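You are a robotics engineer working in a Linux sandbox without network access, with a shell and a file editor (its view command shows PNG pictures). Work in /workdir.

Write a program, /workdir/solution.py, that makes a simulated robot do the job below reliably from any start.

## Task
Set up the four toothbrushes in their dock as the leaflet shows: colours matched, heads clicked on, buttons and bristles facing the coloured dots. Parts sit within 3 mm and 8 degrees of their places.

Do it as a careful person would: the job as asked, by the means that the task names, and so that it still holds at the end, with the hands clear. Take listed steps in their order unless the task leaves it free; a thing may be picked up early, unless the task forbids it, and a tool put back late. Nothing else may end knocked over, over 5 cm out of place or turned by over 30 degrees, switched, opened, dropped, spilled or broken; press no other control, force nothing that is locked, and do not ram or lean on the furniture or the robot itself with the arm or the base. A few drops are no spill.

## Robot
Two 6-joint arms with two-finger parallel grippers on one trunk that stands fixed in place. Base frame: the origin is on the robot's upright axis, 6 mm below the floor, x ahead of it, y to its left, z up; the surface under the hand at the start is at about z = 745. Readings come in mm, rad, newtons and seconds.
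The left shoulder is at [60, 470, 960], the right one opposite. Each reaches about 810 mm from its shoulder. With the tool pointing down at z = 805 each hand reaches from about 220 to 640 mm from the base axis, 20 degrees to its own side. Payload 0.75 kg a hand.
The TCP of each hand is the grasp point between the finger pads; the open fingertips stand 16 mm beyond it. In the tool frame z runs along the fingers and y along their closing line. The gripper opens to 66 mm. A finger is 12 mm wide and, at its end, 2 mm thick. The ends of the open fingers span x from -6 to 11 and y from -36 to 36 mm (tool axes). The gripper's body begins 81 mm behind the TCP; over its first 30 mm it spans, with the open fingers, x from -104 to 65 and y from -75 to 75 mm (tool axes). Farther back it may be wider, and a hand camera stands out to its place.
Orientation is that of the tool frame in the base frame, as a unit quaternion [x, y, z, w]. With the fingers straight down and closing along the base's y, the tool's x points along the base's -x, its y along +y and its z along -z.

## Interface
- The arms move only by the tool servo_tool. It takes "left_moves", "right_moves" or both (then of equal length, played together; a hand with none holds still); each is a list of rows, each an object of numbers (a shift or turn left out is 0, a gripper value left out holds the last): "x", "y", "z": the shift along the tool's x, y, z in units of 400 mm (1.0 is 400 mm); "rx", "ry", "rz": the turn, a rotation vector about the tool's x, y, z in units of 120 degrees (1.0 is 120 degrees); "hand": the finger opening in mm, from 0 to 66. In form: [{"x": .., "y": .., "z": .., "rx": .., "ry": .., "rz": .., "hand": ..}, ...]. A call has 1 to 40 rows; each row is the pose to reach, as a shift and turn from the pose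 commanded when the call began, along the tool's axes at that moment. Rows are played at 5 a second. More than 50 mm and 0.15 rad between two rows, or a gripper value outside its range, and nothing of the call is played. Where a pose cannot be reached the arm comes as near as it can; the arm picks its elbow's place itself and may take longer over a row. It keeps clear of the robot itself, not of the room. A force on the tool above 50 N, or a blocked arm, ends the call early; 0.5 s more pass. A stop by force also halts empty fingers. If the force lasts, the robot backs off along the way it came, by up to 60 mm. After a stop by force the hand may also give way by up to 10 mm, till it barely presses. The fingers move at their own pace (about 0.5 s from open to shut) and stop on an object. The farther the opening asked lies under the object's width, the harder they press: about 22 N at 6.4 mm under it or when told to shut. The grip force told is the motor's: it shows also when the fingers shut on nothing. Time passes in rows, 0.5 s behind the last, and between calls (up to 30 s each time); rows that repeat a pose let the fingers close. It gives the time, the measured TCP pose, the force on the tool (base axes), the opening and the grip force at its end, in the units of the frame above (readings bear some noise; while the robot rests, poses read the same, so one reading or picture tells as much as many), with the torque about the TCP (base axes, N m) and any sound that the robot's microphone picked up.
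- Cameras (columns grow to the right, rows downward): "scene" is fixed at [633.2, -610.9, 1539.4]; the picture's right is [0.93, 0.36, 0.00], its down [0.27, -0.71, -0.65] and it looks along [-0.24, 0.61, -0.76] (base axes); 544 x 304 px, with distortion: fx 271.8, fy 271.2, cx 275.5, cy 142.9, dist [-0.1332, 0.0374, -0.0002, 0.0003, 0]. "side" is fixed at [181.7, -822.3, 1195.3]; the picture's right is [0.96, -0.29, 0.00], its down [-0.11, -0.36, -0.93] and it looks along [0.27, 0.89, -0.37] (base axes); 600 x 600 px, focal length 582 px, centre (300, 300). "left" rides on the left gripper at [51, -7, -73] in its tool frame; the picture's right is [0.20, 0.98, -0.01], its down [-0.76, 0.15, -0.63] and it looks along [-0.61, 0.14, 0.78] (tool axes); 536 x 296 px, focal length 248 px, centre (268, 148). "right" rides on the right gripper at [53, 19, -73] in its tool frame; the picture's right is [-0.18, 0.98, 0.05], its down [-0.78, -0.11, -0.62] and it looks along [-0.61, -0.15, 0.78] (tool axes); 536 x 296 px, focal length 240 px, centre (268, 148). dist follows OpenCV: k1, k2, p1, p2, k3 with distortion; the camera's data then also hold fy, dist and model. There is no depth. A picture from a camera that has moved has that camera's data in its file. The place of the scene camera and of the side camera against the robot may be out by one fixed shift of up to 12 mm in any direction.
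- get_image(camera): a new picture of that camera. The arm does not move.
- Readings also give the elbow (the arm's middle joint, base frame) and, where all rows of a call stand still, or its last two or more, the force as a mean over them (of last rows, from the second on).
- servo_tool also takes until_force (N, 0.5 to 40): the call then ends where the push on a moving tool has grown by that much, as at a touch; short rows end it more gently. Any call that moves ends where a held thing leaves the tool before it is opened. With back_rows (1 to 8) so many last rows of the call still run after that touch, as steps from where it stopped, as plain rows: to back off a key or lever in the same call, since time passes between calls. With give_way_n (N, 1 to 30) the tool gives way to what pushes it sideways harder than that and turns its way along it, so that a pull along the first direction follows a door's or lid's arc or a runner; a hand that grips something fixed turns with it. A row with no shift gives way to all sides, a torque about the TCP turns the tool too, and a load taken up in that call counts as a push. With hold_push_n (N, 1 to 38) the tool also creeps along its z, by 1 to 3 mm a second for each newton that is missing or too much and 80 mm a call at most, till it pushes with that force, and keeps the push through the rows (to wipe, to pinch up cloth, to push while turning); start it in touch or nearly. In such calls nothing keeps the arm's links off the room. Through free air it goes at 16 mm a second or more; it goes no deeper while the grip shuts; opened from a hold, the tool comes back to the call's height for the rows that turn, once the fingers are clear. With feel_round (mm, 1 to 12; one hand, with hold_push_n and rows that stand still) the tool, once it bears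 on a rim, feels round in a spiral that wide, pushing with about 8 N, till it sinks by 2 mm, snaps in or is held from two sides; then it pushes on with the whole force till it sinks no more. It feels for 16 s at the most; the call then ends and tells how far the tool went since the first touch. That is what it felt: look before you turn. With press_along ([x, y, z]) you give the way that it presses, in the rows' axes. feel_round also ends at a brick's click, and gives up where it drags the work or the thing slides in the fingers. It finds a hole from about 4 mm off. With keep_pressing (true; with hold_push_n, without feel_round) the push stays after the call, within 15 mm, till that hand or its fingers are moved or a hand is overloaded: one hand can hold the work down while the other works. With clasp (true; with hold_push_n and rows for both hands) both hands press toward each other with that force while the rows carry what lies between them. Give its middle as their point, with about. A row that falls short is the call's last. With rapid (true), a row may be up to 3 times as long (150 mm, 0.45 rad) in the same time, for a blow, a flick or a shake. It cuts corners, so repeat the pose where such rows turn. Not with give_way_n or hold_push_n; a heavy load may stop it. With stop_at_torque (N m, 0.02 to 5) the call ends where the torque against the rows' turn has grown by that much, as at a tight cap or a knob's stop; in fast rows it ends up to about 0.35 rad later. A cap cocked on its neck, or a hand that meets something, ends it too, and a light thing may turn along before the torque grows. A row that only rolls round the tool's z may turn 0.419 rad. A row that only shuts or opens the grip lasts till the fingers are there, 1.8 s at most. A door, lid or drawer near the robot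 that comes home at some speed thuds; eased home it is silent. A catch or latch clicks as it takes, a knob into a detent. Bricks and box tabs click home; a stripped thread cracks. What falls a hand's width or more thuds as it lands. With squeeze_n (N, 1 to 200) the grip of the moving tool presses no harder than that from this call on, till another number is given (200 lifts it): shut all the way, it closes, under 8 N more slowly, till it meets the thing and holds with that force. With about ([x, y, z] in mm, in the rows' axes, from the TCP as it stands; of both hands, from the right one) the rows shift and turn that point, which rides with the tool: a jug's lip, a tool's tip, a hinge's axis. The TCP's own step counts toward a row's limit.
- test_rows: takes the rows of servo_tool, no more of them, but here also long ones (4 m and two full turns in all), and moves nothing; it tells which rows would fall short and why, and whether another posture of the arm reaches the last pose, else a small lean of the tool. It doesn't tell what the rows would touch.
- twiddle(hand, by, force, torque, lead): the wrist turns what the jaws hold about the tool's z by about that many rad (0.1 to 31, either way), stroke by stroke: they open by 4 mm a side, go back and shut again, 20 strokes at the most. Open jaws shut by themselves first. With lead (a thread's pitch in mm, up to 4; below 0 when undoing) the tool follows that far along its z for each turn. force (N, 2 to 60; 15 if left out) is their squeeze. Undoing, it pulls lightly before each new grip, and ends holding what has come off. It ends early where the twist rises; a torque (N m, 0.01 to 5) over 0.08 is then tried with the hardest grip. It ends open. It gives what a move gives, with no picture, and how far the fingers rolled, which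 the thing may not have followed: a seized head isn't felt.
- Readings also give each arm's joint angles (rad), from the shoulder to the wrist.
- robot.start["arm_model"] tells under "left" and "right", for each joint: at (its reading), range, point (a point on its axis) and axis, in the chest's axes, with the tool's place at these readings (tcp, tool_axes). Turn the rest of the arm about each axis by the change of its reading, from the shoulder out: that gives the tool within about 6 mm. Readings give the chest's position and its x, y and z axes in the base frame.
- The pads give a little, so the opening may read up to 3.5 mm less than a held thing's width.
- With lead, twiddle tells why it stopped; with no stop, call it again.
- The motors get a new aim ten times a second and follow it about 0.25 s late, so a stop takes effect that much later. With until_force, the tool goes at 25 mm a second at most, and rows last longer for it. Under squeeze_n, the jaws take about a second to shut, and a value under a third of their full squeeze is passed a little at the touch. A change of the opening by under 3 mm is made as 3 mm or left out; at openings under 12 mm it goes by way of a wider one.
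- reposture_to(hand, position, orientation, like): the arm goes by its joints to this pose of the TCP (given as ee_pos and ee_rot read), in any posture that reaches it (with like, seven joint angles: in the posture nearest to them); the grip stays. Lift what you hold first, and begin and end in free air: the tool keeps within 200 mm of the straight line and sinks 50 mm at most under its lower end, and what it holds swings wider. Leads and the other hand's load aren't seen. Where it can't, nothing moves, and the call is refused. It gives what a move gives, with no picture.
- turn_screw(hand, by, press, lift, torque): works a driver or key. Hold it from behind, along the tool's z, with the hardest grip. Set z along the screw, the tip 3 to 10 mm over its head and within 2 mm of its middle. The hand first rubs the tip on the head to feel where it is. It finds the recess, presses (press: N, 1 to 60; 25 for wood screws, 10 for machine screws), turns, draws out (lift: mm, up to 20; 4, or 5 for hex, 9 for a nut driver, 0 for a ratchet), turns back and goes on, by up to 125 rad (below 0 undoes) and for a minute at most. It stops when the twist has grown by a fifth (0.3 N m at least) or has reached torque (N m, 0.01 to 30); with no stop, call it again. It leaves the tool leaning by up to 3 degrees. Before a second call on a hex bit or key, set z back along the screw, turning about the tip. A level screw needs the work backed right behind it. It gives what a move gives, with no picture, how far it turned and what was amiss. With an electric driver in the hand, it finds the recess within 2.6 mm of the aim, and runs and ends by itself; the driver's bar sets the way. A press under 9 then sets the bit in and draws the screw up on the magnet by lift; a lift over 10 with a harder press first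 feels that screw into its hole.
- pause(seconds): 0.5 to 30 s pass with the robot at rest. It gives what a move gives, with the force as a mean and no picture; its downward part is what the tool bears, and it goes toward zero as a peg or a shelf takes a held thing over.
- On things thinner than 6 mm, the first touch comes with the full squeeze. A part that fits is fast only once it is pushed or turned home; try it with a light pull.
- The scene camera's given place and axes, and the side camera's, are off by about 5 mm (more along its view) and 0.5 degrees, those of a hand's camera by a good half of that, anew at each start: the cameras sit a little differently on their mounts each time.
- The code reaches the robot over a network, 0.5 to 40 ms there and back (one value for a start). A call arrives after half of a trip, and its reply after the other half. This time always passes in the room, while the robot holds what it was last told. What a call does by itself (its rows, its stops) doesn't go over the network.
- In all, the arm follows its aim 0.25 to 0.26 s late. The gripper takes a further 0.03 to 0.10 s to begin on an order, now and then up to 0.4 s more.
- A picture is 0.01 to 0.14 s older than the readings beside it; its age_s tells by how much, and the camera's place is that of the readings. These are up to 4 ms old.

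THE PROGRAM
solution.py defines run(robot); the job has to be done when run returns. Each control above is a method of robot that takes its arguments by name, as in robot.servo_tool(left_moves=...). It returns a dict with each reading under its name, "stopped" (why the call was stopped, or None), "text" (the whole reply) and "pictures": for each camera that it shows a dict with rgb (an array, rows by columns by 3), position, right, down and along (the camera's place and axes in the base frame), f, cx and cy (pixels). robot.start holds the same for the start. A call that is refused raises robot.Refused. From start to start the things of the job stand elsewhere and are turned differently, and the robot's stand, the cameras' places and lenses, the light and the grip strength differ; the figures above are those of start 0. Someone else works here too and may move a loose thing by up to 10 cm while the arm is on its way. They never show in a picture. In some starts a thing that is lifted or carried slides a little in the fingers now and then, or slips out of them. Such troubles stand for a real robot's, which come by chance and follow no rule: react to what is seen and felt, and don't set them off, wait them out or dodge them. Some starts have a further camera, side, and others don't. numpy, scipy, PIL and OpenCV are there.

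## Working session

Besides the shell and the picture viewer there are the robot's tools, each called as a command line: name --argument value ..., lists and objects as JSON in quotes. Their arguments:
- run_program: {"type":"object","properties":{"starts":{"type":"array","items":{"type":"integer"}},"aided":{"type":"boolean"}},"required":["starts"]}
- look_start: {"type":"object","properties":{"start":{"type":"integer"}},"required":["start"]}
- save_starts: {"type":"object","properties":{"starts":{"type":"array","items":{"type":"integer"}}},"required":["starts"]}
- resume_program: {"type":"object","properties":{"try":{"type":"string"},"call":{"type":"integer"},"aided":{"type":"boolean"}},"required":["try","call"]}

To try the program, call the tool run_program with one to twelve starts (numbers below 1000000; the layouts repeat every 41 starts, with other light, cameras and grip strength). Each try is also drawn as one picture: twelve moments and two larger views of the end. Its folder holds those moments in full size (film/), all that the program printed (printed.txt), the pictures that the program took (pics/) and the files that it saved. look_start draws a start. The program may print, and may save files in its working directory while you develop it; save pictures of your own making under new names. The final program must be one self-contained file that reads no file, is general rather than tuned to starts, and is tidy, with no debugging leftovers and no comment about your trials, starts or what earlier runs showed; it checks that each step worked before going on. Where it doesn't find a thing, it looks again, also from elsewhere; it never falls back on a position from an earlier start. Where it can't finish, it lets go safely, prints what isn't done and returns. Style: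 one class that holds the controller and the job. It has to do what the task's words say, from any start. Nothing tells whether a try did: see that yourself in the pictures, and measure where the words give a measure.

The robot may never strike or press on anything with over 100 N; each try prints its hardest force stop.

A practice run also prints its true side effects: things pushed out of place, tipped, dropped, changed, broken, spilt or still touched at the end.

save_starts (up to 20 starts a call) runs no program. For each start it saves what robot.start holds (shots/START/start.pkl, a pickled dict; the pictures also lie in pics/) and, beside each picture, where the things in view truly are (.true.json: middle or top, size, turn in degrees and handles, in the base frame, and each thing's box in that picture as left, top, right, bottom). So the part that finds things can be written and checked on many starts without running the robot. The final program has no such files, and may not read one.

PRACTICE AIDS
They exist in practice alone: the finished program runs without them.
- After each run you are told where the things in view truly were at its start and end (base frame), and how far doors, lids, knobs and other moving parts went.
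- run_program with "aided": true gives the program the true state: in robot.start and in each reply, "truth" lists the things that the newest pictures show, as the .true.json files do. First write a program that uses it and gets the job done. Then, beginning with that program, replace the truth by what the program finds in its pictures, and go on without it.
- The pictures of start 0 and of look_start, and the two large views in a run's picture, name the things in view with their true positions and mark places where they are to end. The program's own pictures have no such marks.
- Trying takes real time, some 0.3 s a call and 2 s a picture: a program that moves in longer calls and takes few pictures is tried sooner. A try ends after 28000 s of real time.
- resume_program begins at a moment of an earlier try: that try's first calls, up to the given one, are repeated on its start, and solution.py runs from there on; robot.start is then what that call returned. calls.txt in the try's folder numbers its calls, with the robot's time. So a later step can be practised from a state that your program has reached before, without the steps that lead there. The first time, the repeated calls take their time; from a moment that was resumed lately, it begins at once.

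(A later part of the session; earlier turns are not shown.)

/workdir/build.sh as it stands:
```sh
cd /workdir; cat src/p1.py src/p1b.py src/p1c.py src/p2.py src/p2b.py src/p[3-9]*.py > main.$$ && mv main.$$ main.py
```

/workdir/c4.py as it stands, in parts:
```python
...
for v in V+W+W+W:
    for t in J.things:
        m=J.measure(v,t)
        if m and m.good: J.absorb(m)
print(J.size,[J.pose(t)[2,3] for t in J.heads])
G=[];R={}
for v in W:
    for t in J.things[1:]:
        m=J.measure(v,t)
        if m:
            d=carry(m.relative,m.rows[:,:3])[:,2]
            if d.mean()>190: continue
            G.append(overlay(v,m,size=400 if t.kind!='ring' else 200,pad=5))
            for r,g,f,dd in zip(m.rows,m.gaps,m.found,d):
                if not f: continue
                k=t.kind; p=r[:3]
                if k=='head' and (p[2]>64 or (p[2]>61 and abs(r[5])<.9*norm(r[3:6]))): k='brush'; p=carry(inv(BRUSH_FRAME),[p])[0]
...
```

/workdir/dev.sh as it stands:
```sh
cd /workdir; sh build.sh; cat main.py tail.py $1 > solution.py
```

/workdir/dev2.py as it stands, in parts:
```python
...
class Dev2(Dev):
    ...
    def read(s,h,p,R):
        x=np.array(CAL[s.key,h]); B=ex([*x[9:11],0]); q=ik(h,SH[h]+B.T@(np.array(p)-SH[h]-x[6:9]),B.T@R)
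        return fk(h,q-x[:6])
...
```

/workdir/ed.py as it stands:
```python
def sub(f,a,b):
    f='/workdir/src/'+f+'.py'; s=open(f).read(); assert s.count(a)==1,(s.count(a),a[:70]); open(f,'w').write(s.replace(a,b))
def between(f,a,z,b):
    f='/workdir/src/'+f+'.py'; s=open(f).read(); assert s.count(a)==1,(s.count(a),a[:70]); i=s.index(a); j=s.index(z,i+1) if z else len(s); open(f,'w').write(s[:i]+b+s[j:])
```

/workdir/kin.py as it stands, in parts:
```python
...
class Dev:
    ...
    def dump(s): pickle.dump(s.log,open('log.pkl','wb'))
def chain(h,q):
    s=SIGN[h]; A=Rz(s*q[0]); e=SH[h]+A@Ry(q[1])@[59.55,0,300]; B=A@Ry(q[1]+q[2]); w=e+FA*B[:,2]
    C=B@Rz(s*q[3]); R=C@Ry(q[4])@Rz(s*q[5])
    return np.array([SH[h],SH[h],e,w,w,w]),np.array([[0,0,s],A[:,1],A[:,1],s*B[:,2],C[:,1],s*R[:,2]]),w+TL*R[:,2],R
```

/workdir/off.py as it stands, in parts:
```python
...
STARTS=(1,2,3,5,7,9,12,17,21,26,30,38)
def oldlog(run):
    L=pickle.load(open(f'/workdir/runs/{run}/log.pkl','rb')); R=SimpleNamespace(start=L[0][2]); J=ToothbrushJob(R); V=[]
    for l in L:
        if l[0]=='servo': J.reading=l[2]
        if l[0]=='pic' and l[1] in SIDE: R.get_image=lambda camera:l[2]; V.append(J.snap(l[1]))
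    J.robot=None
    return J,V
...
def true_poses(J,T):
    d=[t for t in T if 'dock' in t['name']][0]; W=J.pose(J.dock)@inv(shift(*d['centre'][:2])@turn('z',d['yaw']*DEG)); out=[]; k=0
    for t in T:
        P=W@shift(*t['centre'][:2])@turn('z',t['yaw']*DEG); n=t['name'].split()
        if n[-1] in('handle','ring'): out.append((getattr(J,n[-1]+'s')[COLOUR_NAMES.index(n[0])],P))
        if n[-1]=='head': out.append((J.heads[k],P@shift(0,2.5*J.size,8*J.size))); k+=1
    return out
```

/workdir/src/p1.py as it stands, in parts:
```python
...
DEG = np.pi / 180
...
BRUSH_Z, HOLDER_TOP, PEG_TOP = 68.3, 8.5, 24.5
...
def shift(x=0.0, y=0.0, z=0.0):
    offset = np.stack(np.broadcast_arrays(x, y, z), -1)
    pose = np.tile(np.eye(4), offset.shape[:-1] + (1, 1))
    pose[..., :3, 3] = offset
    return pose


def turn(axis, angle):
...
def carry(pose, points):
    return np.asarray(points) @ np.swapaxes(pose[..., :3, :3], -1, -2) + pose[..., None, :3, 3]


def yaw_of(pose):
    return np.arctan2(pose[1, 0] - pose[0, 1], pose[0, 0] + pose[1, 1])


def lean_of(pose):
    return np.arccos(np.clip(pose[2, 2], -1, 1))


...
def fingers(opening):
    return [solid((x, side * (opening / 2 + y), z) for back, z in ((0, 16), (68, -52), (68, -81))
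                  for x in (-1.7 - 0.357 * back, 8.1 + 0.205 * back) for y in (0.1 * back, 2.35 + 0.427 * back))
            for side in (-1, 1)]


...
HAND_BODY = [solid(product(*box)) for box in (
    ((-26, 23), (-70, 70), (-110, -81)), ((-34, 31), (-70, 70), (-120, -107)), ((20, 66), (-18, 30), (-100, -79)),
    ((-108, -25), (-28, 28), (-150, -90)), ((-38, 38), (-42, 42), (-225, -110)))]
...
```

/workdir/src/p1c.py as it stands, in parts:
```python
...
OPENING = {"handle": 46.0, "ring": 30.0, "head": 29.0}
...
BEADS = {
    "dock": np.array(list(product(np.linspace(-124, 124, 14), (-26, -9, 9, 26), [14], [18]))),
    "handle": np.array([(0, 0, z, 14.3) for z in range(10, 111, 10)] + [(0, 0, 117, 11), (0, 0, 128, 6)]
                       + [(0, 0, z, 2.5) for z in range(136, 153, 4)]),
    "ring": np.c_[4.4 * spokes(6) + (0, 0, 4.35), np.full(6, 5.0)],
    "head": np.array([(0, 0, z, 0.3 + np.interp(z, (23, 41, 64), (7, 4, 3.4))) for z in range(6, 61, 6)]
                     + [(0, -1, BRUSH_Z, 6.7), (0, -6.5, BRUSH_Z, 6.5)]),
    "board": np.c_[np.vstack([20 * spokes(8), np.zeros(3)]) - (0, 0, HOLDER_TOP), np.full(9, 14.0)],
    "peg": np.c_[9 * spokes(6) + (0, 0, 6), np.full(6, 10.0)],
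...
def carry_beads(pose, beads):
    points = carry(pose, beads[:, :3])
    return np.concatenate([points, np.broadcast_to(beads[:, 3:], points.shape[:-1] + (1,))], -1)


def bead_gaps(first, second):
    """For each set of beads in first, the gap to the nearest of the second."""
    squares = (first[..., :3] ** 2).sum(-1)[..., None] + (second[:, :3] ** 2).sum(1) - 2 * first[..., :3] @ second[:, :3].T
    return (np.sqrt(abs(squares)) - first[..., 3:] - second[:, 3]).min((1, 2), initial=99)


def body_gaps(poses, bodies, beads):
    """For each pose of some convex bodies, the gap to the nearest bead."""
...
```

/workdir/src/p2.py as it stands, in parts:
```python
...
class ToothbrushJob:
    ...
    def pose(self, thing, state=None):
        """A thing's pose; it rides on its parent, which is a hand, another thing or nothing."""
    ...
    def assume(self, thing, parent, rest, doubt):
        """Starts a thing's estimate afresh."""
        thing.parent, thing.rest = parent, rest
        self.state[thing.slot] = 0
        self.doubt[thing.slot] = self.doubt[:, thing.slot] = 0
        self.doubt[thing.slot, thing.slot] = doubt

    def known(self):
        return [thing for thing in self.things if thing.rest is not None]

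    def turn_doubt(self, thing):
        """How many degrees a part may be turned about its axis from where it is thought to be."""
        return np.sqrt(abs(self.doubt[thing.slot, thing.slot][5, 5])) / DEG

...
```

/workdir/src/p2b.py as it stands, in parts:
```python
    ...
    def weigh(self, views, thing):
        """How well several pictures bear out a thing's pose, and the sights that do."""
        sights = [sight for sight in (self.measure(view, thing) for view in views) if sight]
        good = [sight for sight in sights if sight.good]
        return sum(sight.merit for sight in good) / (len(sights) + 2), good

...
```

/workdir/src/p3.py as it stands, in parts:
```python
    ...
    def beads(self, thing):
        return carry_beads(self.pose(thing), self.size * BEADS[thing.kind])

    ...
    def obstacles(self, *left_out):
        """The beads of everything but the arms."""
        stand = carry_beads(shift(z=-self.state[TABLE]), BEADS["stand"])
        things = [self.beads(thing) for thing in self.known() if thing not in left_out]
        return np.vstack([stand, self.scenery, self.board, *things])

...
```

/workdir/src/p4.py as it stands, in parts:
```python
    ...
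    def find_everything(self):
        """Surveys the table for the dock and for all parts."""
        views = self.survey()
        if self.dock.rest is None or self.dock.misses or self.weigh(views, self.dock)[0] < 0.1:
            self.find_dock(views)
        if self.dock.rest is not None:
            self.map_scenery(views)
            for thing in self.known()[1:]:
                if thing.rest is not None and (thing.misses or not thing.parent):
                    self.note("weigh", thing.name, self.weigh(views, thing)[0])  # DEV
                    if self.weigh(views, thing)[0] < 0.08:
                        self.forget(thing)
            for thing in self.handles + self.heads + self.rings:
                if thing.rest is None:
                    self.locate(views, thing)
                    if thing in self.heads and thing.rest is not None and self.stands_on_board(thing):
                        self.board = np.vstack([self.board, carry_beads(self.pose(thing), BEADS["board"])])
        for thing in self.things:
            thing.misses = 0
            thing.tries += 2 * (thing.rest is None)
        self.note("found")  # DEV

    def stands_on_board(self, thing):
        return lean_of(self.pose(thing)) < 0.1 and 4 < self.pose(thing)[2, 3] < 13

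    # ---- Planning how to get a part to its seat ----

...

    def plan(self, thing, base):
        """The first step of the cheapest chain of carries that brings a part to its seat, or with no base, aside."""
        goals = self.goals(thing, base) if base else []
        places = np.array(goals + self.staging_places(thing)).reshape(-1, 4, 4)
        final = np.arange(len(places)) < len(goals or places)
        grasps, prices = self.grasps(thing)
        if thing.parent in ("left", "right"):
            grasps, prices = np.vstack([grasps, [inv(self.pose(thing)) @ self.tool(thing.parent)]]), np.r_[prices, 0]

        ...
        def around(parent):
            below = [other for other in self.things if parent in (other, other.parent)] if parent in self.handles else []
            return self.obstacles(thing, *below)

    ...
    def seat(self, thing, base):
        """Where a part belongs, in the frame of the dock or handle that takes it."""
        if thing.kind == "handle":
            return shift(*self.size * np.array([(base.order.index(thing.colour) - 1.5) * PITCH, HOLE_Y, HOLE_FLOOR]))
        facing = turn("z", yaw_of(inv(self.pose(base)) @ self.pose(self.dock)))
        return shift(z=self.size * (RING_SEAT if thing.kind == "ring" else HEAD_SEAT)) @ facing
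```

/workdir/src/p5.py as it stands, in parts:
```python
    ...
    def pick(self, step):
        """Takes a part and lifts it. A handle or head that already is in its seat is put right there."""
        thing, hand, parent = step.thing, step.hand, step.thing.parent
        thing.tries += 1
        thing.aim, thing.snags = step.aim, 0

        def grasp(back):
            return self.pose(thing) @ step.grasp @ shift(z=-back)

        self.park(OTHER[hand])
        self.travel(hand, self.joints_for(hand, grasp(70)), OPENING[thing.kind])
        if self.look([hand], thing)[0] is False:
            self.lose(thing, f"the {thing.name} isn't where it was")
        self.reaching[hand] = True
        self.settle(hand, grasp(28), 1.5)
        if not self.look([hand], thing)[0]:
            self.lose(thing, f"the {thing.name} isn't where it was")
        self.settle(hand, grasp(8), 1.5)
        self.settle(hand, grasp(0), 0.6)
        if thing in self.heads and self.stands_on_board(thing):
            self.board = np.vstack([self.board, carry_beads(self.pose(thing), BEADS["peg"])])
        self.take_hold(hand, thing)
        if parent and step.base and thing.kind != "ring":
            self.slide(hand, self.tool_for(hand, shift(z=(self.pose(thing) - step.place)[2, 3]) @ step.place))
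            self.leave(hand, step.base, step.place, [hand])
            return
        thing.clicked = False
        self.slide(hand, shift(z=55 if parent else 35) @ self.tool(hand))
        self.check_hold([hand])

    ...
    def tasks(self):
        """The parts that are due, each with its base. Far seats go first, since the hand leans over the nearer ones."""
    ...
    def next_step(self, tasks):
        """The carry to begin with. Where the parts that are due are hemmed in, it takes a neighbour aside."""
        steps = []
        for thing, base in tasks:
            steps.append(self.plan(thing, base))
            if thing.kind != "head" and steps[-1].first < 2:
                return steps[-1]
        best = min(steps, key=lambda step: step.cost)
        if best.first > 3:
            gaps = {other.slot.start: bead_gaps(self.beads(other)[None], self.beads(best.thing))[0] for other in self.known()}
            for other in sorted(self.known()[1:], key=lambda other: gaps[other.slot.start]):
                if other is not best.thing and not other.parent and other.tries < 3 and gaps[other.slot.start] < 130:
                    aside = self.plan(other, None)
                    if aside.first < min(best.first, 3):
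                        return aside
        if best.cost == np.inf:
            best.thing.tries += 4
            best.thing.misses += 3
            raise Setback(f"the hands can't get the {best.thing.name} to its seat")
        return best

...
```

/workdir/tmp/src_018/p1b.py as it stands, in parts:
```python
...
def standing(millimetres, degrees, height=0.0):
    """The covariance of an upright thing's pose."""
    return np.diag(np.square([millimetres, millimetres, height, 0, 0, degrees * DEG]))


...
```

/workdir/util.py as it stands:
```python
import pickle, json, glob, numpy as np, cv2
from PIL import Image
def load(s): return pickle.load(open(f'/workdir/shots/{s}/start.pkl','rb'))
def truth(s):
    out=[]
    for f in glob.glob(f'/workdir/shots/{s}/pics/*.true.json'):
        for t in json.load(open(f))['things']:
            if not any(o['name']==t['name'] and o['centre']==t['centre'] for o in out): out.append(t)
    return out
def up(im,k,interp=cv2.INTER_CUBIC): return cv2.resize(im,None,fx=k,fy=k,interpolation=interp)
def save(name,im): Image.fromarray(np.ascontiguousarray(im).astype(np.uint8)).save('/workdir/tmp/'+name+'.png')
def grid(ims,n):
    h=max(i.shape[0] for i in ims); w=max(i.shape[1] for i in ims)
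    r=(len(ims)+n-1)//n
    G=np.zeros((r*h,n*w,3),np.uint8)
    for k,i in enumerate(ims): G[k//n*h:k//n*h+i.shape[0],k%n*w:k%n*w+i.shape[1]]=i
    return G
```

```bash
        tasks = self.tasks() if self.dock.rest is not None else []
        if load:
            self.put(load)
        elif any(thing.tries < MOST_TRIES and (thing.rest is None or thing.misses > 2) for thing in self.things):
            self.find_everything()
        elif tasks:
            step = self.next_step(tasks)
            self.note("plan", step.thing.name, step.cost, step.chain)  # DEV
            self.pick(step)
        elif unchecked:
            self.inspect(unchecked[0])
        else:
            return False
        return True

    def attempt(self, action, *arguments):
        """Gives what an action gives, or None after a setback."""
        try:
            return action(*arguments)
        except (Setback, self.robot.Refused) as setback:
            print(f"Setback: {setback}.")
            self.note("SETBACK", setback)  # DEV
            return None

    def run(self):
        for hand in SIDE:
            self.attempt(self.anchor, hand)
        for _ in range(150):
            going = self.attempt(self.advance)
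            if going is False or self.surveys > 14:
                break
            for hand in SIDE if going is None else ():
                self.attempt(self.back_off, hand)
        for hand in SIDE:
            if self.held(hand):
                self.attempt(self.let_go, hand)
            self.attempt(self.park, hand)
        undone = [f"the {kind} of the {COLOUR_NAMES[handle.colour]} toothbrush" for handle in self.handles
                  for kind in ("handle", "ring", "head") if not self.is_home(self.on(handle, kind) if kind != "handle" else handle)]
        print("Not done: " + ", ".join(undone) + "." if undone else "All four toothbrushes are set up.")


def run(robot):
    ToothbrushJob(robot).run()
E
python3 - <<'E'
from ed import *
sub('p1','from itertools','from contextlib import suppress\nfrom itertools')
sub('p1c','    "hand": np.array([(0, 0, -5','    "peg": np.c_[9 * spokes(6) + (0, 0, 6), np.full(6, 10.0)],\n    "hand": np.array([(0, 0, -5')
sub('p2','        self.surveys = 0\n','        self.reaching = dict.fromkeys(SIDE, False)\n        self.surveys = 0\n')
sub('p4','return SimpleNamespace(cost=np.inf)','return SimpleNamespace(cost=np.inf, first=np.inf, thing=thing)')
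sub('p5','''        self.settle(hand, grasp(28), 1.5)
''','''        self.reaching[hand] = True
        self.settle(hand, grasp(28), 1.5)
''')
sub('p5','''        self.slide(hand, self.tool(hand) @ shift(z=-70))
''','''        self.draw_back(hand)
''')
sub('p5','''            self.reaching[hand] = False
            self.slide(hand, self.tool(hand) @ shift(z=-60))
''','''            self.draw_back(hand)
''')
sub('p5','''        self.grip(hand, OPENING[thing.kind])
        self.back_off(hand)
''','''        self.grip(hand, OPENING[thing.kind])
        self.draw_back(hand)
''')
sub('p5','    def push(self','''    def draw_back(self, hand):
        self.reaching[hand] = False
        self.slide(hand, self.tool(hand) @ shift(z=-70))

    def push(self''')
sub('p3','''        for node in route[1:]:
''','''        self.reaching[hand] = False
        for node in route[1:]:
''')
s=open('tail.py').read()
s=s.replace("f'{m:.2f}@{p[0]:.0f},{p[1]:.0f},{p[2]:.0f}' for m, p in w[1] if m > .02])","f'{m:.2f}@{p[0,3]:.0f},{p[1,3]:.0f},{p[2,3]:.0f}t{lean_of(p)/DEG:.0f}' for m, p in w[1] if m > .02])\n        if k == 'locate' and len(w) < 2: return\n        if k == 'follow': s.moves.append((s.calls, *w)); return")
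s=s.replace("w = (w[0].hand, '; '","w = (''.join(h[0] for h in w[0]), '; '").replace("s.steps = [];","s.steps = []; s.moves = [];").replace("'steps', 'saves')","'steps', 'saves', 'moves')").replace("J.steps, J.saves)","J.steps, J.saves, J.moves)")
s=s.replace("/{len(m.rows)}\")","/{len(m.rows)}{'F' * bool(m.front_seen and t.kind == 'handle')}\")").replace("[-700:]","[-400:]")
s=s.replace("if n == 'get_image': s.seen_truth = r.get('truth') or []","if n == 'get_image':\n                        new = r.get('truth') or []; s.seen_truth = new + [t for t in s.seen_truth if t not in new] * (s.last_pic == s.calls - 1); s.last_pic = s.calls").replace("s.calls = 0;","s.calls = 0; s.seen_truth = []; s.last_pic = -9;")
open('tail.py','w').write(s)
E
cat d7.py
```

```text
from off import *
def fake(s):
    J=ToothbrushJob(SimpleNamespace(start=load(s))); T=truth(s); d=[t for t in T if 'dock' in t['name']][0]
    J.state[SIZE]=d['size'][0]/276; J.state[TABLE]=d['foot_top_z'][0]; J.dock.order=[0,1,2,3]
    J.assume(J.dock,None,shift(*d['centre'][:2])@turn('z',d['yaw']*DEG),standing(1,1))
    for t,P in true_poses(J,T): J.assume(t,None,P,standing(1,1))
    l=[t for t in T if t['name']=='leaflet']
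    if l:
        l=l[0]; L=shift(*l['centre'][:2])@turn('z',l['yaw']*DEG)@shift(y=-l['size'][1]/2)
        J.scenery=carry_beads(L@turn('x',54*DEG),np.array(list(product(np.linspace(-1, 1, 16) * (200 * J.size + 10),np.linspace(0, 305 * J.size, 12), [-17], [26]))))
    J.board=np.vstack([J.board]+[carry_beads(J.pose(h),BEADS['board']) for h in J.heads if h.rest is not None])
    J.spots=np.array(list(product(range(320,600,18),range(-450,450,18),[0.])))
    return J,bool(l)
if __name__=='__main__':
  for s in eval(sys.argv[1]):
    J,l=fake(s); t0=time.time(); o=''; n=0
    far=sorted(range(4),key=lambda c:-min(norm((J.pose(J.dock)@J.seat(J.handles[c],J.dock))[:2,3]-SHOULDER[h][:2]) for h in SIDE))
    for kind in ('handle','ring','head'):
        for c in far:
            base=J.dock if kind=='handle' else J.handles[c]
            C=[h for h in J.heads if h.parent is None] if kind=='head' else [getattr(J,kind+'s')[c]]
            P=[J.plan(t,base) for t in C if t.rest is not None]; t=C[0]
            if P:
                p=min(P,key=lambda p:p.cost)
                if p.cost<99:
                    t=p.thing; n+=len(p.chain)
                    o+=' '+''.join(f'{a}{b}' for a,b,_ in p.chain)+(f'[{p.first:.1f},{p.chain[-1][2]}]' if max(p.first,p.chain[-1][2])>1 else '')
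                else: o+=' NONE'
            J.assume(t,base,J.seat(t,base),standing(1,1))
        o+=' |'
    print(s,l,round(time.time()-t0),n,o,flush=True)
```

```bash
cd /workdir && python3 - <<'E'
s=open('d7.py').read(); i=s.index("    far=sorted")
s=s[:i]+'''    for t in J.things:
        if t.rest is None: t.tries=99; o+='?'+t.name
    kind='handle'
    while J.tasks():
        T=J.tasks()
        if T[0][0].kind!=kind: o+=' |'; kind=T[0][0].kind
        try: p=J.next_step(T)
        except Setback as e:
            o+=' NONE'; t,base=T[0]; J.assume(t,base,J.seat(t,base),standing(1,1)); t.clicked=True; continue
        t=p.thing; n+=1; t.tries+=1; a,b,c=p.chain[0]
        o+=f' {a}{b}'+('' if p.base else '>' if p.aim else '*'+t.kind)+('~' if lean_of(p.place)>.1 else '')+(f'[{p.first:.1f},{c}]' if max(p.first,c)>1.6 else '')
        if t.kind=='head' and J.stands_on_board(t): J.board=np.vstack([J.board,carry_beads(J.pose(t),BEADS['peg'])])
        J.assume(t,p.base,J.seat(t,p.base) if p.base else p.place,standing(1,1)); t.clicked=True
    print(s,round(time.time()-t0),n,o,flush=True)
'''
open('d7.py','w').write(s)
E
(python3 d7.py "range(0,41,2)" > tmp/o1 2>&1 & sleep 1; python3 d7.py "range(1,41,2)" > tmp/o2 2>&1; wait); sort -n tmp/o1 tmp/o2 | awk '{n+=$3} /NONE|\*|~|\[|rror/ {print} END {print n/41}' | cut -c1-200
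```

```text
10 46 26  L10 L10 L10 L10 | R10 R30 R45 R0*head R0*head R10*head R10*head R10*head R10*head R0*head R10*head R10*head R0*head R10*head R10*head R20[3.5,0.1] | R10 R30 R10> L30 R10> L30
20 14 15  L10> L57 L45 L30 L20 | L52~[0.3,2.1] R52 R38 R30 | R20> L66 R10> L45 R52 R38
29 9 17  L30 L30 L38 L20 | L30 L38 L30 R57*head R10*head R38> L30 | L30 L30 R0> L30 R30> L30
31 12 15  L57 L38 L10> L20 L10 | L57~[1.2,2.5] L45 R30> L30 R52 | L52> L66 L52 L38 R52
14.3902
```

```bash
cd /workdir && python3 - <<'E'
from off import *
for s in (0,1,2,3,10,29):
    T=truth(s); h=[t for t in T if 'holder' in t['name']][0]; d=[t for t in T if 'dock' in t['name']][0]; k=d['size'][0]/276
    H=inv(shift(*h['centre'][:2])@turn('z',h['yaw']*DEG))
    print(s,(np.array(h['size'])/k).round(),[ (carry(H,[t['centre']])[0,:2]/k).round().tolist() for t in T if t['name'].endswith('head')], [ (carry(H,[t['centre']])[0,:2]/k).round().tolist() for t in T if t['name'].endswith('ring') and norm(carry(H,[t['centre']])[0,:2])<130])
E
grep -h "^10 \|^29 " tmp/o1 tmp/o2 >/dev/null
```

```text
0 [176.  44.  24.] [[-79.0, -15.0], [-47.0, 4.0], [5.0, 13.0], [57.0, 1.0]] []
1 [215.  54.  25.] [[-69.0, 5.0], [-17.0, 1.0], [13.0, -22.0], [67.0, -10.0]] []
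2 [202.  50.  24.] [[-59.0, 2.0], [-22.0, 10.0], [15.0, -17.0], [75.0, 15.0]] []
3 [202.  51.  23.] [[-92.0, 5.0], [-14.0, -6.0], [16.0, -9.0], [76.0, -14.0]] []
10 [206.  51.  25.] [[-92.0, 15.0], [-31.0, -17.0], [20.0, 9.0], [70.0, -21.0]] [[-52.0, -80.0], [-124.0, 42.0]]Traceback (most recent call last):
  File "<stdin>", line 3, in <module>
IndexError: list index out of range
```

```bash
cd /workdir && python3 - <<'E'
from ed import *
between('p1c','    "board": np.c_','    "hand": np','    "board": np.array(list(product(np.linspace(-85, 85, 10), (-8, 8), [-3], [28]))),\n')
between('p4','                    if thing in self.heads and thing.rest is not None and self.stands','        for thing in self.things:\n            thing.misses = 0','            self.map_board()\n')
between('p4','    def stands_on_board','    # ---- Planning','''    def map_board(self):
        """Takes the board with its pegs to lie along the row of heads that stand on it."""
        places = np.array([self.pose(head)[:3, 3] for head in self.heads if head.rest is not None]).reshape(-1, 3)
        places = places[abs(places[:, 2] - HOLDER_TOP) < 3, :2]
        if len(places) > 2 and not len(self.board):
            x, y = np.linalg.svd(places - places.mean(0))[2][0]
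            self.board = carry_beads(shift(*places.mean(0)) @ turn("z", np.arctan2(y, x)), BEADS["board"])

''')
between('p5','        if thing in self.heads and self.stands_on_board','        self.take_hold','')
sub('p3','''        """The beads of everything but the arms."""''','''        """The beads of everything but the arms. A head is taken from between the board's pegs."""''')
sub('p3','''        return np.vstack([stand, self.scenery, self.board, *things])''','''        board = self.board - (0, 0, 12 * any(thing in self.heads for thing in left_out), 0)
        return np.vstack([stand, self.scenery, board, *things])''')
sub('p4','    def plan(self, thing, base):','    def plan(self, thing, base, ignored=()):')
sub('p4','return self.obstacles(thing, *below)','return self.obstacles(thing, *below, *ignored)')
sub('p4','first=np.inf, thing=thing)','first=np.inf, thing=thing, aim=base)')
between('p5','        if best.first > 3:','        if best.cost == np.inf','''
        def gap(other):
            return bead_gaps(self.beads(other)[None], self.beads(best.thing))[0]

        near = [other for other in self.known()[1:] if other is not best.thing and not other.parent and gap(other) < 130]
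        if best.first > 3 and self.plan(best.thing, best.aim, near).first < best.first - 1.5:
            for other in sorted(near, key=gap):
                aside = self.plan(other, None)
                if other.tries < 2 and aside.first < 3:
                    return aside
''')
s=open('d7.py').read()
s=s.replace("    J.board=np.vstack([J.board]+[carry_beads(J.pose(h),BEADS['board']) for h in J.heads if h.rest is not None])","    J.map_board()")
s=s.replace("        if t.kind=='head' and J.stands_on_board(t): J.board=np.vstack([J.board,carry_beads(J.pose(t),BEADS['peg'])])\n","")
open('d7.py','w').write(s)
E
(python3 d7.py "range(0,41,2)" > tmp/o1 2>&1 & sleep 1; python3 d7.py "range(1,41,2)" > tmp/o2 2>&1; wait); sort -n tmp/o1 tmp/o2 | awk '{n+=$3} /NONE|\*|~|\[|rror/ {print} END {print n/41}' | cut -c1-200
cat > c5.py <<'E'
from off import *
for s in STARTS[int(sys.argv[1])::2]:
    J,V=oldlog(f'016_start{s}'); J.survey=lambda:V; t0=time.time(); N=[]; J.note=lambda *a:N.append(a)
    J.find_everything(); t1=time.time()-t0
    T=true_poses(J,truth(s)); o=''
    for t in J.known()[1:]:
        P=J.pose(t); Q=min((Q for u,Q in T if u.name==t.name),key=lambda Q:norm(Q[:3,3]-P[:3,3])); o+=f" {norm(Q[:3,3]-P[:3,3]):.0f}"+(f"/{yaw_of(inv(Q)@P)/DEG:.0f}" if t.kind!='ring' else '')+(f'({J.turn_doubt(t):.1f})' if t.kind=='handle' else '')
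    tr={};fa={}
    for _,n,M in [x for x in N if x[0]=='locate']:
        for m,p in M:
            d=min(norm(Q[:3,3]-p[:3,3]) for u,Q in T if u.name==n); (tr if d<4 and lean_of(p)<.1 else fa).setdefault(n.split()[-1],[]).append(round(float(m),2))
    print(s,len(J.known()),round(t1),o,[(min(tr[k]),max(fa.get(k,[0]))) for k in tr],round(J.weigh(V,J.dock)[0],2),round(min(J.weigh(V,t)[0] for t in J.known()),2))
    del J.note,J.survey
    for v in V: v.light=v.layers=None
    pickle.dump((J,V),open(f'tmp/cal{s}.pkl','wb'))
E
(python3 c5.py 0 & sleep 1; python3 c5.py 1; wait)
```

```text
10 50 22  L10 L10 L10 L10 | R10 R30 R45 R0*head R20*head R10*head R10*head R20*head R20*head R0*head R10*head R10[5.5,0.0] | R10 R20 R10> L30 R10> L30
20 12 14  L10> L57 L45 L30 L20 | L52~[0.3,2.1] R52 R38 R30 | R10> L66 R66 R52 R38
29 9 17  L30 L30 L38 L20 | L30 L38 L30 R57*head R10*head R30> L30 | L30 L30 R10> L30 R20> L30
31 11 15  L57 L38 L10> L20 L10 | L57~[1.2,2.5] L45 R30> L30 R52 | L45> L66 L57 L45 R57
14.3415
2 13 27  0/0(0.8) 1/4(9.4) 1/2(9.6) 1/7(9.7) 1 1 1 1 1/4 1/1 1/1 1/-0 [(0.16, 0.01), (0.19, 0.03), (0.1, 0.08)] 0.36 0.1
5 13 24  2/-0(1.2) 1/-1(0.8) 1/1(8.9) 1/5(9.3) 1 1 2 2 3/-1 2/1 2/-0 3/1 [(0.13, 0.0), (0.17, 0.05), (0.14, 0.08)] 0.32 0.14
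9 13 20  1/-1(0.9) 1/0(1.3) 0/-2(9.2) 1/-0(1.4) 1 1 0 1 1/-2 1/-1 1/-1 2/-5 [(0.16, 0), (0.12, 0.01), (0.13, 0.01)] 0.37 0.12
17 13 22  2/-1(0.8) 3/-5(9.4) 2/-3(1.4) 2/0(0.9) 1 1 0 1 1/-2 1/0 1/1 1/1 [(0.15, 0.07), (0.16, 0.04), (0.15, 0.04)] 0.33 0.15
26 13 25  2/0(1.1) 2/1(9.1) 1/-1(8.9) 1/-5(9.4) 3 2 1 3 2/-0 2/-1 2/1 3/0 [(0.17, 0.03), (0.18, 0.01), (0.12, 0.01)] 0.34 0.11
38 13 24  1/2(0.8) 1/-0(1.0) 1/1(0.7) 1/8(9.4) 1 0 1 0 1/-1 0/-3 1/-3 0/-3 [(0.15, 0.0), (0.14, 0.01), (0.12, 0.06)] 0.32 0.12
1 13 32  1/-1(1.4) 1/-1(9.1) 0/-0(1.0) 1/-0(0.8) 0 1 0 1 2/-1 1/0 1/-2 1/-0 [(0.1, 0.04), (0.15, 0.03), (0.14, 0.02)] 0.31 0.11
3 13 23  2/-3(9.6) 3/10(9.4) 1/1(1.3) 1/0(0.8) 4 3 3 2 1/1 2/1 1/-0 1/1 [(0.15, 0.0), (0.17, 0.03), (0.13, 0.03)] 0.34 0.13
7 13 22  1/5(9.6) 1/9(9.1) 1/0(0.7) 1/0(1.0) 1 1 2 1 1/-1 1/-1 1/-1 1/-1 [(0.23, 0), (0.17, 0.02), (0.14, 0.05)] 0.35 0.12
12 13 23  1/0(0.6) 1/2(0.8) 1/-1(1.3) 1/1(1.3) 2 2 2 1 2/0 2/1 2/-1 2/-0 [(0.2, 0), (0.18, 0.02), (0.14, 0.01)] 0.37 0.12
21 13 21  0/2(1.0) 1/2(0.8) 1/0(0.6) 1/-0(0.8) 1 0 1 1 1/0 1/-0 1/0 1/-3 [(0.22, 0), (0.14, 0.01), (0.13, 0.05)] 0.36 0.12
30 13 23  2/0(0.7) 2/2(9.0) 2/-2(1.2) 3/2(0.9) 2 2 1 2 1/0 2/1 2/-1 2/-0 [(0.17, 0.0), (0.19, 0.02), (0.15, 0.07)] 0.36 0.15
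```

```bash
cd /workdir && python3 - <<'E'
from ed import *
between('p1c','    "board": np.array','    "hand": np','''    "board": np.array([*product(np.linspace(-88, 88, 14), (-16, 0, 16), [-3], [12]),
                       *product(np.linspace(-76, 76, 12), (-5, 5), [12], [13])]),
''')
between('p5','\n        def gap(other):','        if best.cost == np.inf','''        loose = [other for other in self.known()[1:] if other is not best.thing and not other.parent and other.tries < 2]
        alone = self.plan(best.thing, best.aim, loose) if best.first > 3 else best
        if alone.first < best.first - 1.5:
            tool, bodies = (self.pose(best.thing) @ alone.grasp)[None], fingers(OPENING[best.thing.kind]) + HAND_BODY
            for other in sorted(loose, key=lambda other: body_gaps(tool, bodies, self.beads(other))[0])[:3]:
                aside = self.plan(other, None)
                if aside.first < 3:
                    return aside
''')
E
python3 d7.py "(10,29,34)"; sh dev.sh
```

```text
10 18 13  L10 L10 L10 L10 | R0 R10 R30 R45 | R20 R38 R66 R10> L30
29 12 17  L30 L30 L38 L20 | L30 L38 L30 R57*head R10*head R30> L30 | L30 L30 R10> L30 R20> L30
34 16 13 ?blue ring L10> R30 L30> L38> R30 R10 L30 | R30 R20 R10 | R45 R20 R45
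```

run_program --starts '[0,1,2,3,4,5]' --aided true

```text
start 0: the program ran to its end; ended at 1295 s after 604 calls; force stops 0; side effects: none; picture: runs/019_start0/film.png
truly, at the start (base frame, mm): toothbrush dock middle [499.0, 143.0, 761.0], turned -20.0 degrees; pink toothbrush handle middle [555.0, 291.0, 827.0], turned -79.0 degrees; pink marker ring middle [490.0, -42.0, 750.0], turned 126.0 degrees; blue toothbrush handle middle [569.0, 390.0, 827.0], turned -140.0 degrees; blue marker ring middle [448.0, 16.0, 750.0], turned 141.0 degrees; green toothbrush handle middle [686.0, 254.0, 827.0], turned -40.0 degrees; green marker ring middle [342.0, -147.0, 750.0], turned 136.0 degrees; purple toothbrush handle middle [426.0, 387.0, 827.0], turned -93.0 degrees; purple marker ring middle [304.0, -65.0, 750.0], turned -51.0 degrees; brush head middle [464.0, -173.0, 793.0], turned -123.0 degrees; brush head middle [475.0, -211.0, 793.0], turned -116.0 degrees; brush head middle [470.0, -267.0, 793.0], turned -95.0 degrees; brush head middle [443.0, -317.0, 793.0], turned -86.0 degrees; brush head holder middle [458.0, -258.0, 758.0], turned -105.0 degrees; leaflet middle [667.0, -269.0, 876.0], turned -96.0 degrees
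truly, at the end (base frame, mm): toothbrush dock middle [499.0, 143.0, 761.0], turned -20.0 degrees; pink toothbrush handle middle [403.0, 187.0, 839.0], turned -21.0 degrees; pink marker ring middle [403.0, 187.0, 894.0], turned 61.0 degrees; blue toothbrush handle middle [469.0, 164.0, 839.0], turned -21.0 degrees; blue marker ring middle [469.0, 164.0, 894.0], turned 57.0 degrees; green toothbrush handle middle [534.0, 139.0, 839.0], turned -19.0 degrees; green marker ring middle [534.0, 140.0, 894.0], turned 100.0 degrees; purple toothbrush handle middle [600.0, 114.0, 839.0], turned -20.0 degrees; purple marker ring middle [601.0, 115.0, 894.0], turned 16.0 degrees; brush head middle [600.0, 112.0, 939.0], turned -20.0 degrees; brush head middle [533.0, 137.0, 939.0], turned -21.0 degrees; brush head middle [468.0, 162.0, 939.0], turned -20.0 degrees; brush head middle [402.0, 185.0, 939.0], turned -21.0 degrees; brush head holder middle [457.0, -259.0, 758.0], turned -105.0 degrees
Setback: the head didn't go down.
All four toothbrushes are set up.
calls 604 pics 146 cpu 96

start 1: the program ran to its end; ended at 1783 s after 926 calls; force stops 0; side effects: none; picture: runs/019_start1/film.png
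truly, at the start (base frame, mm): toothbrush dock middle [470.0, 208.0, 756.0], turned -164.0 degrees; pink toothbrush handle middle [429.0, 320.0, 814.0], turned -78.0 degrees; pink marker ring middle [449.0, 126.0, 746.0], turned 50.0 degrees; blue toothbrush handle middle [286.0, 216.0, 814.0], turned -104.0 degrees; blue marker ring middle [276.0, -159.0, 746.0], turned 32.0 degrees; green toothbrush handle middle [541.0, 335.0, 814.0], turned -104.0 degrees; green marker ring middle [430.0, 75.0, 746.0], turned 179.0 degrees; purple toothbrush handle middle [529.0, 392.0, 814.0], turned -83.0 degrees; purple marker ring middle [549.0, -115.0, 746.0], turned 134.0 degrees; brush head middle [428.0, -25.0, 785.0], turned -124.0 degrees; brush head middle [411.0, -70.0, 785.0], turned -105.0 degrees; brush head middle [382.0, -91.0, 785.0], turned -98.0 degrees; brush head middle [378.0, -142.0, 785.0], turned -103.0 degrees; brush head holder middle [405.0, -85.0, 754.0], turned -107.0 degrees
truly, at the end (base frame, mm): toothbrush dock middle [470.0, 208.0, 756.0], turned -164.0 degrees; pink toothbrush handle middle [561.0, 226.0, 824.0], turned -160.0 degrees; pink marker ring middle [560.0, 226.0, 873.0], turned -130.0 degrees; blue toothbrush handle middle [502.0, 209.0, 824.0], turned 43.0 degrees; blue marker ring middle [503.0, 209.0, 873.0], turned 124.0 degrees; green toothbrush handle middle [442.0, 192.0, 824.0], turned -164.0 degrees; green marker ring middle [443.0, 192.0, 873.0], turned 30.0 degrees; purple toothbrush handle middle [383.0, 175.0, 824.0], turned -164.0 degrees; purple marker ring middle [384.0, 176.0, 873.0], turned 127.0 degrees; brush head middle [560.0, 228.0, 912.0], turned -163.0 degrees; brush head middle [442.0, 194.0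, 912.0], turned -163.0 degrees; brush head middle [502.0, 211.0, 912.0], turned -164.0 degrees; brush head middle [383.0, 177.0, 912.0], turned -164.0 degrees
Setback: row 1 steps farther than a row can; nothing moved.
Setback: row 1 steps farther than a row can; nothing moved.
Setback: row 1 steps farther than a row can; nothing moved.
Setback: row 1 steps farther than a row can; nothing moved.
Setback: row 1 steps farther than a row can; nothing moved.
Setback: row 1 steps farther than a row can; nothing moved.
Setback: row 1 steps farther than a row can; nothing moved.
Setback: row 1 steps farther than a row can; nothing moved.
Setback: row 1 steps farther than a row can; nothing moved.
Setback: row 1 steps farther than a row can; nothing moved.
Setback: row 1 steps farther than a row can; nothing moved.
Setback: row 1 steps farther than a row can; nothing moved.
Not done: the head of the blue toothbrush.
calls 926 pics 192 cpu 138

start 2: the program ran to its end; ended at 1332 s after 598 calls; force stops 0; side effects: none; picture: runs/019_start2/film.png
truly, at the start (base frame, mm): toothbrush dock middle [377.0, 134.0, 756.0], turned -105.0 degrees; pink toothbrush handle middle [498.0, 287.0, 816.0], turned -56.0 degrees; pink marker ring middle [284.0, -44.0, 746.0], turned -43.0 degrees; blue toothbrush handle middle [378.0, 456.0, 816.0], turned -121.0 degrees; blue marker ring middle [367.0, -368.0, 746.0], turned 156.0 degrees; green toothbrush handle middle [297.0, 553.0, 816.0], turned -81.0 degrees; green marker ring middle [404.0, -256.0, 746.0], turned 46.0 degrees; purple toothbrush handle middle [232.0, 331.0, 816.0], turned -80.0 degrees; purple marker ring middle [533.0, -214.0, 746.0], turned 81.0 degrees; brush head middle [418.0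, -63.0, 785.0], turned -25.0 degrees; brush head middle [444.0, -88.0, 785.0], turned -27.0 degrees; brush head middle [441.0, -132.0, 785.0], turned -70.0 degrees; brush head middle [498.0, -163.0, 785.0], turned -47.0 degrees; brush head holder middle [447.0, -111.0, 754.0], turned -57.0 degrees; leaflet middle [706.0, 16.0, 873.0], turned -92.0 degrees
truly, at the end (base frame, mm): toothbrush dock middle [377.0, 134.0, 756.0], turned -105.0 degrees; pink toothbrush handle middle [410.0, 223.0, 826.0], turned -104.0 degrees; pink marker ring middle [410.0, 224.0, 876.0], turned -60.0 degrees; blue toothbrush handle middle [393.0, 163.0, 826.0], turned -105.0 degrees; blue marker ring middle [392.0, 163.0, 876.0], turned -43.0 degrees; green toothbrush handle middle [377.0, 101.0, 826.0], turned -105.0 degrees; green marker ring middle [377.0, 101.0, 876.0], turned -2.0 degrees; purple toothbrush handle middle [360.0, 41.0, 826.0], turned -105.0 degrees; purple marker ring middle [360.0, 41.0, 876.0], turned -37.0 degrees; brush head middle [375.0, 102.0, 916.0], turned -108.0 degrees; brush head middle [391.0, 164.0, 916.0], turned -109.0 degrees; brush head middle [358.0, 42.0, 916.0], turned -105.0 degrees; brush head middle [409.0, 223.0, 916.0], turned -102.0 degrees
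All four toothbrushes are set up.
calls 598 pics 142 cpu 107

start 3: the program ran to its end; ended at 1370 s after 651 calls; force stops 0; side effects: none; picture: runs/019_start3/film.png
truly, at the start (base frame, mm): toothbrush dock middle [468.0, 106.0, 751.0], turned 8.0 degrees; pink toothbrush handle middle [288.0, 405.0, 814.0], turned -62.0 degrees; pink marker ring middle [280.0, -242.0, 740.0], turned 71.0 degrees; blue toothbrush handle middle [398.0, 503.0, 814.0], turned -125.0 degrees; blue marker ring middle [535.0, -254.0, 740.0], turned -162.0 degrees; green toothbrush handle middle [369.0, 277.0, 814.0], turned -50.0 degrees; green marker ring middle [320.0, -230.0, 740.0], turned -112.0 degrees; purple toothbrush handle middle [509.0, 287.0, 814.0], turned -72.0 degrees; purple marker ring middle [315.0, -80.0, 740.0], turned 4.0 degrees; brush head middle [444.0, -11.0, 782.0], turned -84.0 degrees; brush head middle [447.0, -92.0, 782.0], turned -69.0 degrees; brush head middle [449.0, -123.0, 782.0], turned -80.0 degrees; brush head middle [454.0, -184.0, 782.0], turned -78.0 degrees; brush head holder middle [455.0, -105.0, 748.0], turned -80.0 degrees
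truly, at the end (base frame, mm): toothbrush dock middle [468.0, 106.0, 751.0], turned 8.0 degrees; pink toothbrush handle middle [367.0, 102.0, 826.0], turned 9.0 degrees; pink marker ring middle [367.0, 102.0, 879.0], turned 2.0 degrees; blue toothbrush handle middle [434.0, 109.0, 826.0], turned 9.0 degrees; blue marker ring middle [434.0, 109.0, 879.0], turned 134.0 degrees; green toothbrush handle middle [499.0, 119.0, 826.0], turned 8.0 degrees; green marker ring middle [499.0, 118.0, 879.0], turned 180.0 degrees; purple toothbrush handle middle [567.0, 128.0, 826.0], turned 8.0 degrees; purple marker ring middle [567.0, 129.0, 879.0], turned 13.0 degrees; brush head middle [567.0, 126.0, 922.0], turned 8.0 degrees; brush head middle [500.0, 116.0, 922.0], turned 4.0 degrees; brush head middle [434.0, 107.0, 922.0], turned 8.0 degrees; brush head middle [367.0, 100.0, 922.0], turned 8.0 degrees
Setback: something is in the way of the right hand.
All four toothbrushes are set up.
calls 651 pics 148 cpu 109

start 4: the program ran to its end; ended at 1620 s after 748 calls; force stops 0; side effects: none; picture: runs/019_start4/film.png
truly, at the start (base frame, mm): toothbrush dock middle [481.0, -92.0, 757.0], turned 63.0 degrees; pink toothbrush handle middle [392.0, 244.0, 818.0], turned -88.0 degrees; pink marker ring middle [313.0, -137.0, 746.0], turned 61.0 degrees; blue toothbrush handle middle [512.0, 184.0, 818.0], turned -124.0 degrees; blue marker ring middle [366.0, -232.0, 746.0], turned 175.0 degrees; green toothbrush handle middle [486.0, 123.0, 818.0], turned -41.0 degrees; green marker ring middle [356.0, -22.0, 746.0], turned 14.0 degrees; purple toothbrush handle middle [471.0, 75.0, 818.0], turned -72.0 degrees; purple marker ring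 middle [338.0, -410.0, 746.0], turned 74.0 degrees; brush head middle [460.0, -323.0, 787.0], turned -71.0 degrees; brush head middle [458.0, -354.0, 787.0], turned -97.0 degrees; brush head middle [469.0, -407.0, 787.0], turned -77.0 degrees; brush head middle [471.0, -482.0, 787.0], turned -96.0 degrees; brush head holder middle [479.0, -389.0, 754.0], turned -85.0 degrees; leaflet middle [697.0, -350.0, 878.0], turned -92.0 degrees
truly, at the end (base frame, mm): toothbrush dock middle [480.0, -91.0, 757.0], turned 63.0 degrees; pink toothbrush handle middle [430.0, -174.0, 828.0], turned 69.0 degrees; pink marker ring middle [430.0, -174.0, 880.0], turned 139.0 degrees; blue toothbrush handle middle [458.0, -116.0, 828.0], turned 68.0 degrees; blue marker ring middle [458.0, -116.0, 880.0], turned 138.0 degrees; green toothbrush handle middle [488.0, -58.0, 828.0], turned 66.0 degrees; green marker ring middle [488.0, -59.0, 880.0], turned 53.0 degrees; purple toothbrush handle middle [518.0, -1.0, 828.0], turned 64.0 degrees; purple marker ring middle [518.0, -2.0, 880.0], turned 127.0 degrees; brush head middle [490.0, -59.0, 921.0], turned 62.0 degrees; brush head middle [460.0, -117.0, 922.0], turned 63.0 degrees; brush head middle [432.0, -175.0, 923.0], turned 64.0 degrees; brush head middle [520.0, -2.0, 921.0], turned 62.0 degrees; brush head holder middle [480.0, -389.0, 754.0], turned -85.0 degrees
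Setback: the purple ring isn't where it was.
All four toothbrushes are set up.
calls 748 pics 183 cpu 127

start 5: the program ran to its end; ended at 1391 s after 653 calls; force stops 0; side effects: none; picture: runs/019_start5/film.png
truly, at the start (base frame, mm): toothbrush dock middle [573.0, 43.0, 748.0], turned 176.0 degrees; pink toothbrush handle middle [349.0, 327.0, 805.0], turned -44.0 degrees; pink marker ring middle [295.0, -170.0, 738.0], turned 164.0 degrees; blue toothbrush handle middle [439.0, 179.0, 805.0], turned -139.0 degrees; blue marker ring middle [478.0, -146.0, 738.0], turned -179.0 degrees; green toothbrush handle middle [354.0, 163.0, 805.0], turned -87.0 degrees; green marker ring middle [318.0, -348.0, 738.0], turned 173.0 degrees; purple toothbrush handle middle [278.0, 179.0, 805.0], turned -68.0 degrees; purple marker ring middle [320.0, -43.0, 738.0], turned -162.0 degrees; brush head middle [405.0, -224.0, 777.0], turned -84.0 degrees; brush head middle [434.0, -266.0, 777.0], turned -56.0 degrees; brush head middle [430.0, -337.0, 777.0], turned -72.0 degrees; brush head middle [472.0, -362.0, 777.0], turned -45.0 degrees; brush head holder middle [436.0, -313.0, 747.0], turned -67.0 degrees
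truly, at the end (base frame, mm): toothbrush dock middle [572.0, 44.0, 748.0], turned 176.0 degrees; pink toothbrush handle middle [663.0, 30.0, 815.0], turned 178.0 degrees; pink marker ring middle [664.0, 30.0, 863.0], turned 168.0 degrees; blue toothbrush handle middle [603.0, 34.0, 815.0], turned 176.0 degrees; blue marker ring middle [603.0, 34.0, 863.0], turned -86.0 degrees; green toothbrush handle middle [541.0, 39.0, 815.0], turned 176.0 degrees; green marker ring middle [541.0, 39.0, 863.0], turned -58.0 degrees; purple toothbrush handle middle [481.0, 43.0, 815.0], turned 176.0 degrees; purple marker ring middle [481.0, 43.0, 863.0], turned -147.0 degrees; brush head middle [481.0, 45.0, 902.0], turned 176.0 degrees; brush head middle [541.0, 41.0, 902.0], turned 174.0 degrees; brush head middle [663.0, 32.0, 902.0], turned 174.0 degrees; brush head middle [603.0, 36.0, 902.0], turned 176.0 degrees; brush head holder middle [436.0, -313.0, 747.0], turned -67.0 degrees
Setback: the pink ring didn't go down.
Setback: row 1 steps farther than a row can; nothing moved.
Setback: row 1 steps farther than a row can; nothing moved.
Setback: row 1 steps farther than a row can; nothing moved.
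Setback: row 1 steps farther than a row can; nothing moved.
Setback: row 1 steps farther than a row can; nothing moved.
All four toothbrushes are set up.
calls 653 pics 160 cpu 103
```

```bash
cd /workdir && cat > lt.sh <<'E'
# lt.sh RUN from to : compact log
awk -v a=$2 -v b=$3 '$1>=a && $1<=b' /workdir/runs/*$1/log.txt | grep -v " travel " | sed -E 's/dock:[^ ]* ?//; s/^([0-9]+) [0-9]+/\1/; s/, /,/g' | cut -c1-${4:-170}
E
grep -E "plan|SETBACK|slack|reply" runs/019_start1/log.txt | awk '$1>430' | cut -c1-110 | uniq -f2 | head -50
```

```text
457 1039 plan head 1.29 [('L', 45, 0.1)]
762 1435 plan head 1.43 [('L', 30, 0.1)]
800 1505 reply heard: snap
807 1512 plan head 1.87 [('R', 52, 0.2)]
847 1594 reply heard: snap
848 1594 SETBACK row 1 steps farther than a row can; nothing moved
```

```bash
cd /workdir && grep -E "plan|SETBACK|slack|reply" runs/019_start1/log.txt | awk '$1>430' | cut -c1-110 | head -44; sh lt.sh 019_start1 478 512
```

```text
457 1039 plan head 1.29 [('L', 45, 0.1)]
487 1087 plan head 1.29 [('L', 45, 0.1)]
514 1121 plan head 1.29 [('L', 45, 0.1)]
541 1155 plan head 1.29 [('L', 45, 0.1)]
568 1189 plan head 1.29 [('L', 45, 0.1)]
596 1225 plan head 1.29 [('L', 45, 0.1)]
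623 1259 plan head 1.29 [('L', 45, 0.1)]
654 1299 plan head 1.29 [('L', 45, 0.1)]
683 1336 plan head 1.29 [('L', 45, 0.1)]
710 1370 plan head 1.29 [('L', 45, 0.1)]
736 1403 plan head 1.29 [('L', 45, 0.1)]
762 1435 plan head 1.43 [('L', 30, 0.1)]
800 1505 reply heard: snap
807 1512 plan head 1.87 [('R', 52, 0.2)]
847 1594 reply heard: snap
848 1594 SETBACK row 1 steps farther than a row can; nothing moved
850 1595 SETBACK row 1 steps farther than a row can; nothing moved
853 1606 SETBACK row 1 steps farther than a row can; nothing moved
855 1607 SETBACK row 1 steps farther than a row can; nothing moved
856 1607 SETBACK row 1 steps farther than a row can; nothing moved
858 1609 SETBACK row 1 steps farther than a row can; nothing moved
859 1609 SETBACK row 1 steps farther than a row can; nothing moved
861 1611 SETBACK row 1 steps farther than a row can; nothing moved
862 1611 SETBACK row 1 steps farther than a row can; nothing moved
864 1614 SETBACK row 1 steps farther than a row can; nothing moved
865 1614 SETBACK row 1 steps farther than a row can; nothing moved
867 1616 SETBACK row 1 steps farther than a row can; nothing moved
478 click 24.50 [0.3,0.1,-1.6] [-0.1,-0.2,-0.1] [-0.8,-0.4,26.8] 10.10
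479 click 28.00 [-0.1,0.1,-2.3] [0.1,-0.1,0.0] [-0.5,0.5,28.1] 10.10
480 click 31.50 [-0.4,0.7,-3.3] [0.3,0.1,0.0] [-1.5,1.2,29.2] 10.50
481 click 35.00 [-0.6,1.0,-5.8] [0.5,0.1,-0.2] [0.9,0.5,29.7] 10.90
482 ease [-0.4,0.7,-5.5] [-1.9,0.5,21.8]
483 ease [1.3,-0.8,-4.9] [-5.1,2.3,9.6]
484 ease [0.1,1.0,-4.2] [5.1,-0.5,-1.5]
484 release head [-0.5,-1.2,-4.2,-0.4,0.1,0.2]
487 looked l head 0.87/0.93/164 | head:[-9.6,8.7,-0.6]y1t0/0
487 plan head 1.29 [('L',45,0.1)]
489 looked l head 0.80/0.96/156 | head:[-9.7,8.7,-0.7]y0t0/0
491 looked l head 0.80/0.80/160 | head:[-9.7,8.6,-0.8]y1t0/0
495 gripped head 10.85 32.50
497 click 0.00 [0.5,-0.9,-0.3] [-0.3,-0.4,0.1] [1.1,0.0,6.4] 10.10
498 click 3.50 [0.4,-0.8,-0.4] [-0.3,-0.3,0.1] [-2.7,0.8,8.7] 10.10
499 click 7.00 [0.7,-0.2,-0.5] [-0.1,-0.2,0.1] [-5.0,1.0,9.4] 10.10
500 click 10.50 [0.2,-0.8,-0.7] [-0.2,-0.3,-0.2] [3.0,-0.9,14.1] 10.10
501 click 14.00 [0.6,-0.6,-0.7] [-0.2,-0.1,0.2] [2.7,-0.6,20.3] 10.10
502 click 17.50 [0.5,-0.1,-1.1] [-0.2,0.1,0.2] [1.1,-0.9,20.6] 10.10
503 click 21.00 [0.5,-0.4,-1.3] [-0.2,0.1,0.2] [0.9,0.3,25.2] 10.10
504 click 24.50 [0.3,-0.4,-1.5] [-0.2,0.1,0.1] [1.8,-0.6,26.6] 10.10
505 click 28.00 [0.1,-0.3,-1.9] [-0.0,-0.1,-0.0] [2.1,0.0,27.6] 10.10
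506 click 31.50 [-0.5,0.7,-3.5] [0.3,-0.0,-0.0] [2.0,-0.3,27.9] 10.50
507 click 31.50 [-0.2,0.7,-3.6] [0.3,-0.2,-0.1] [0.4,-0.3,30.0] 10.10
508 click 35.00 [-0.9,0.7,-8.0] [0.4,0.2,-0.2] [-1.4,0.2,29.5] 10.90
509 ease [-0.8,0.7,-7.5] [0.3,0.8,22.6]
510 ease [-0.1,0.1,-7.2] [-1.4,1.0,13.2]
511 ease [0.5,-0.1,-6.6] [-5.1,1.6,2.8]
511 release head [-0.5,0.2,-6.6,0.0,0.0,0.2]
```

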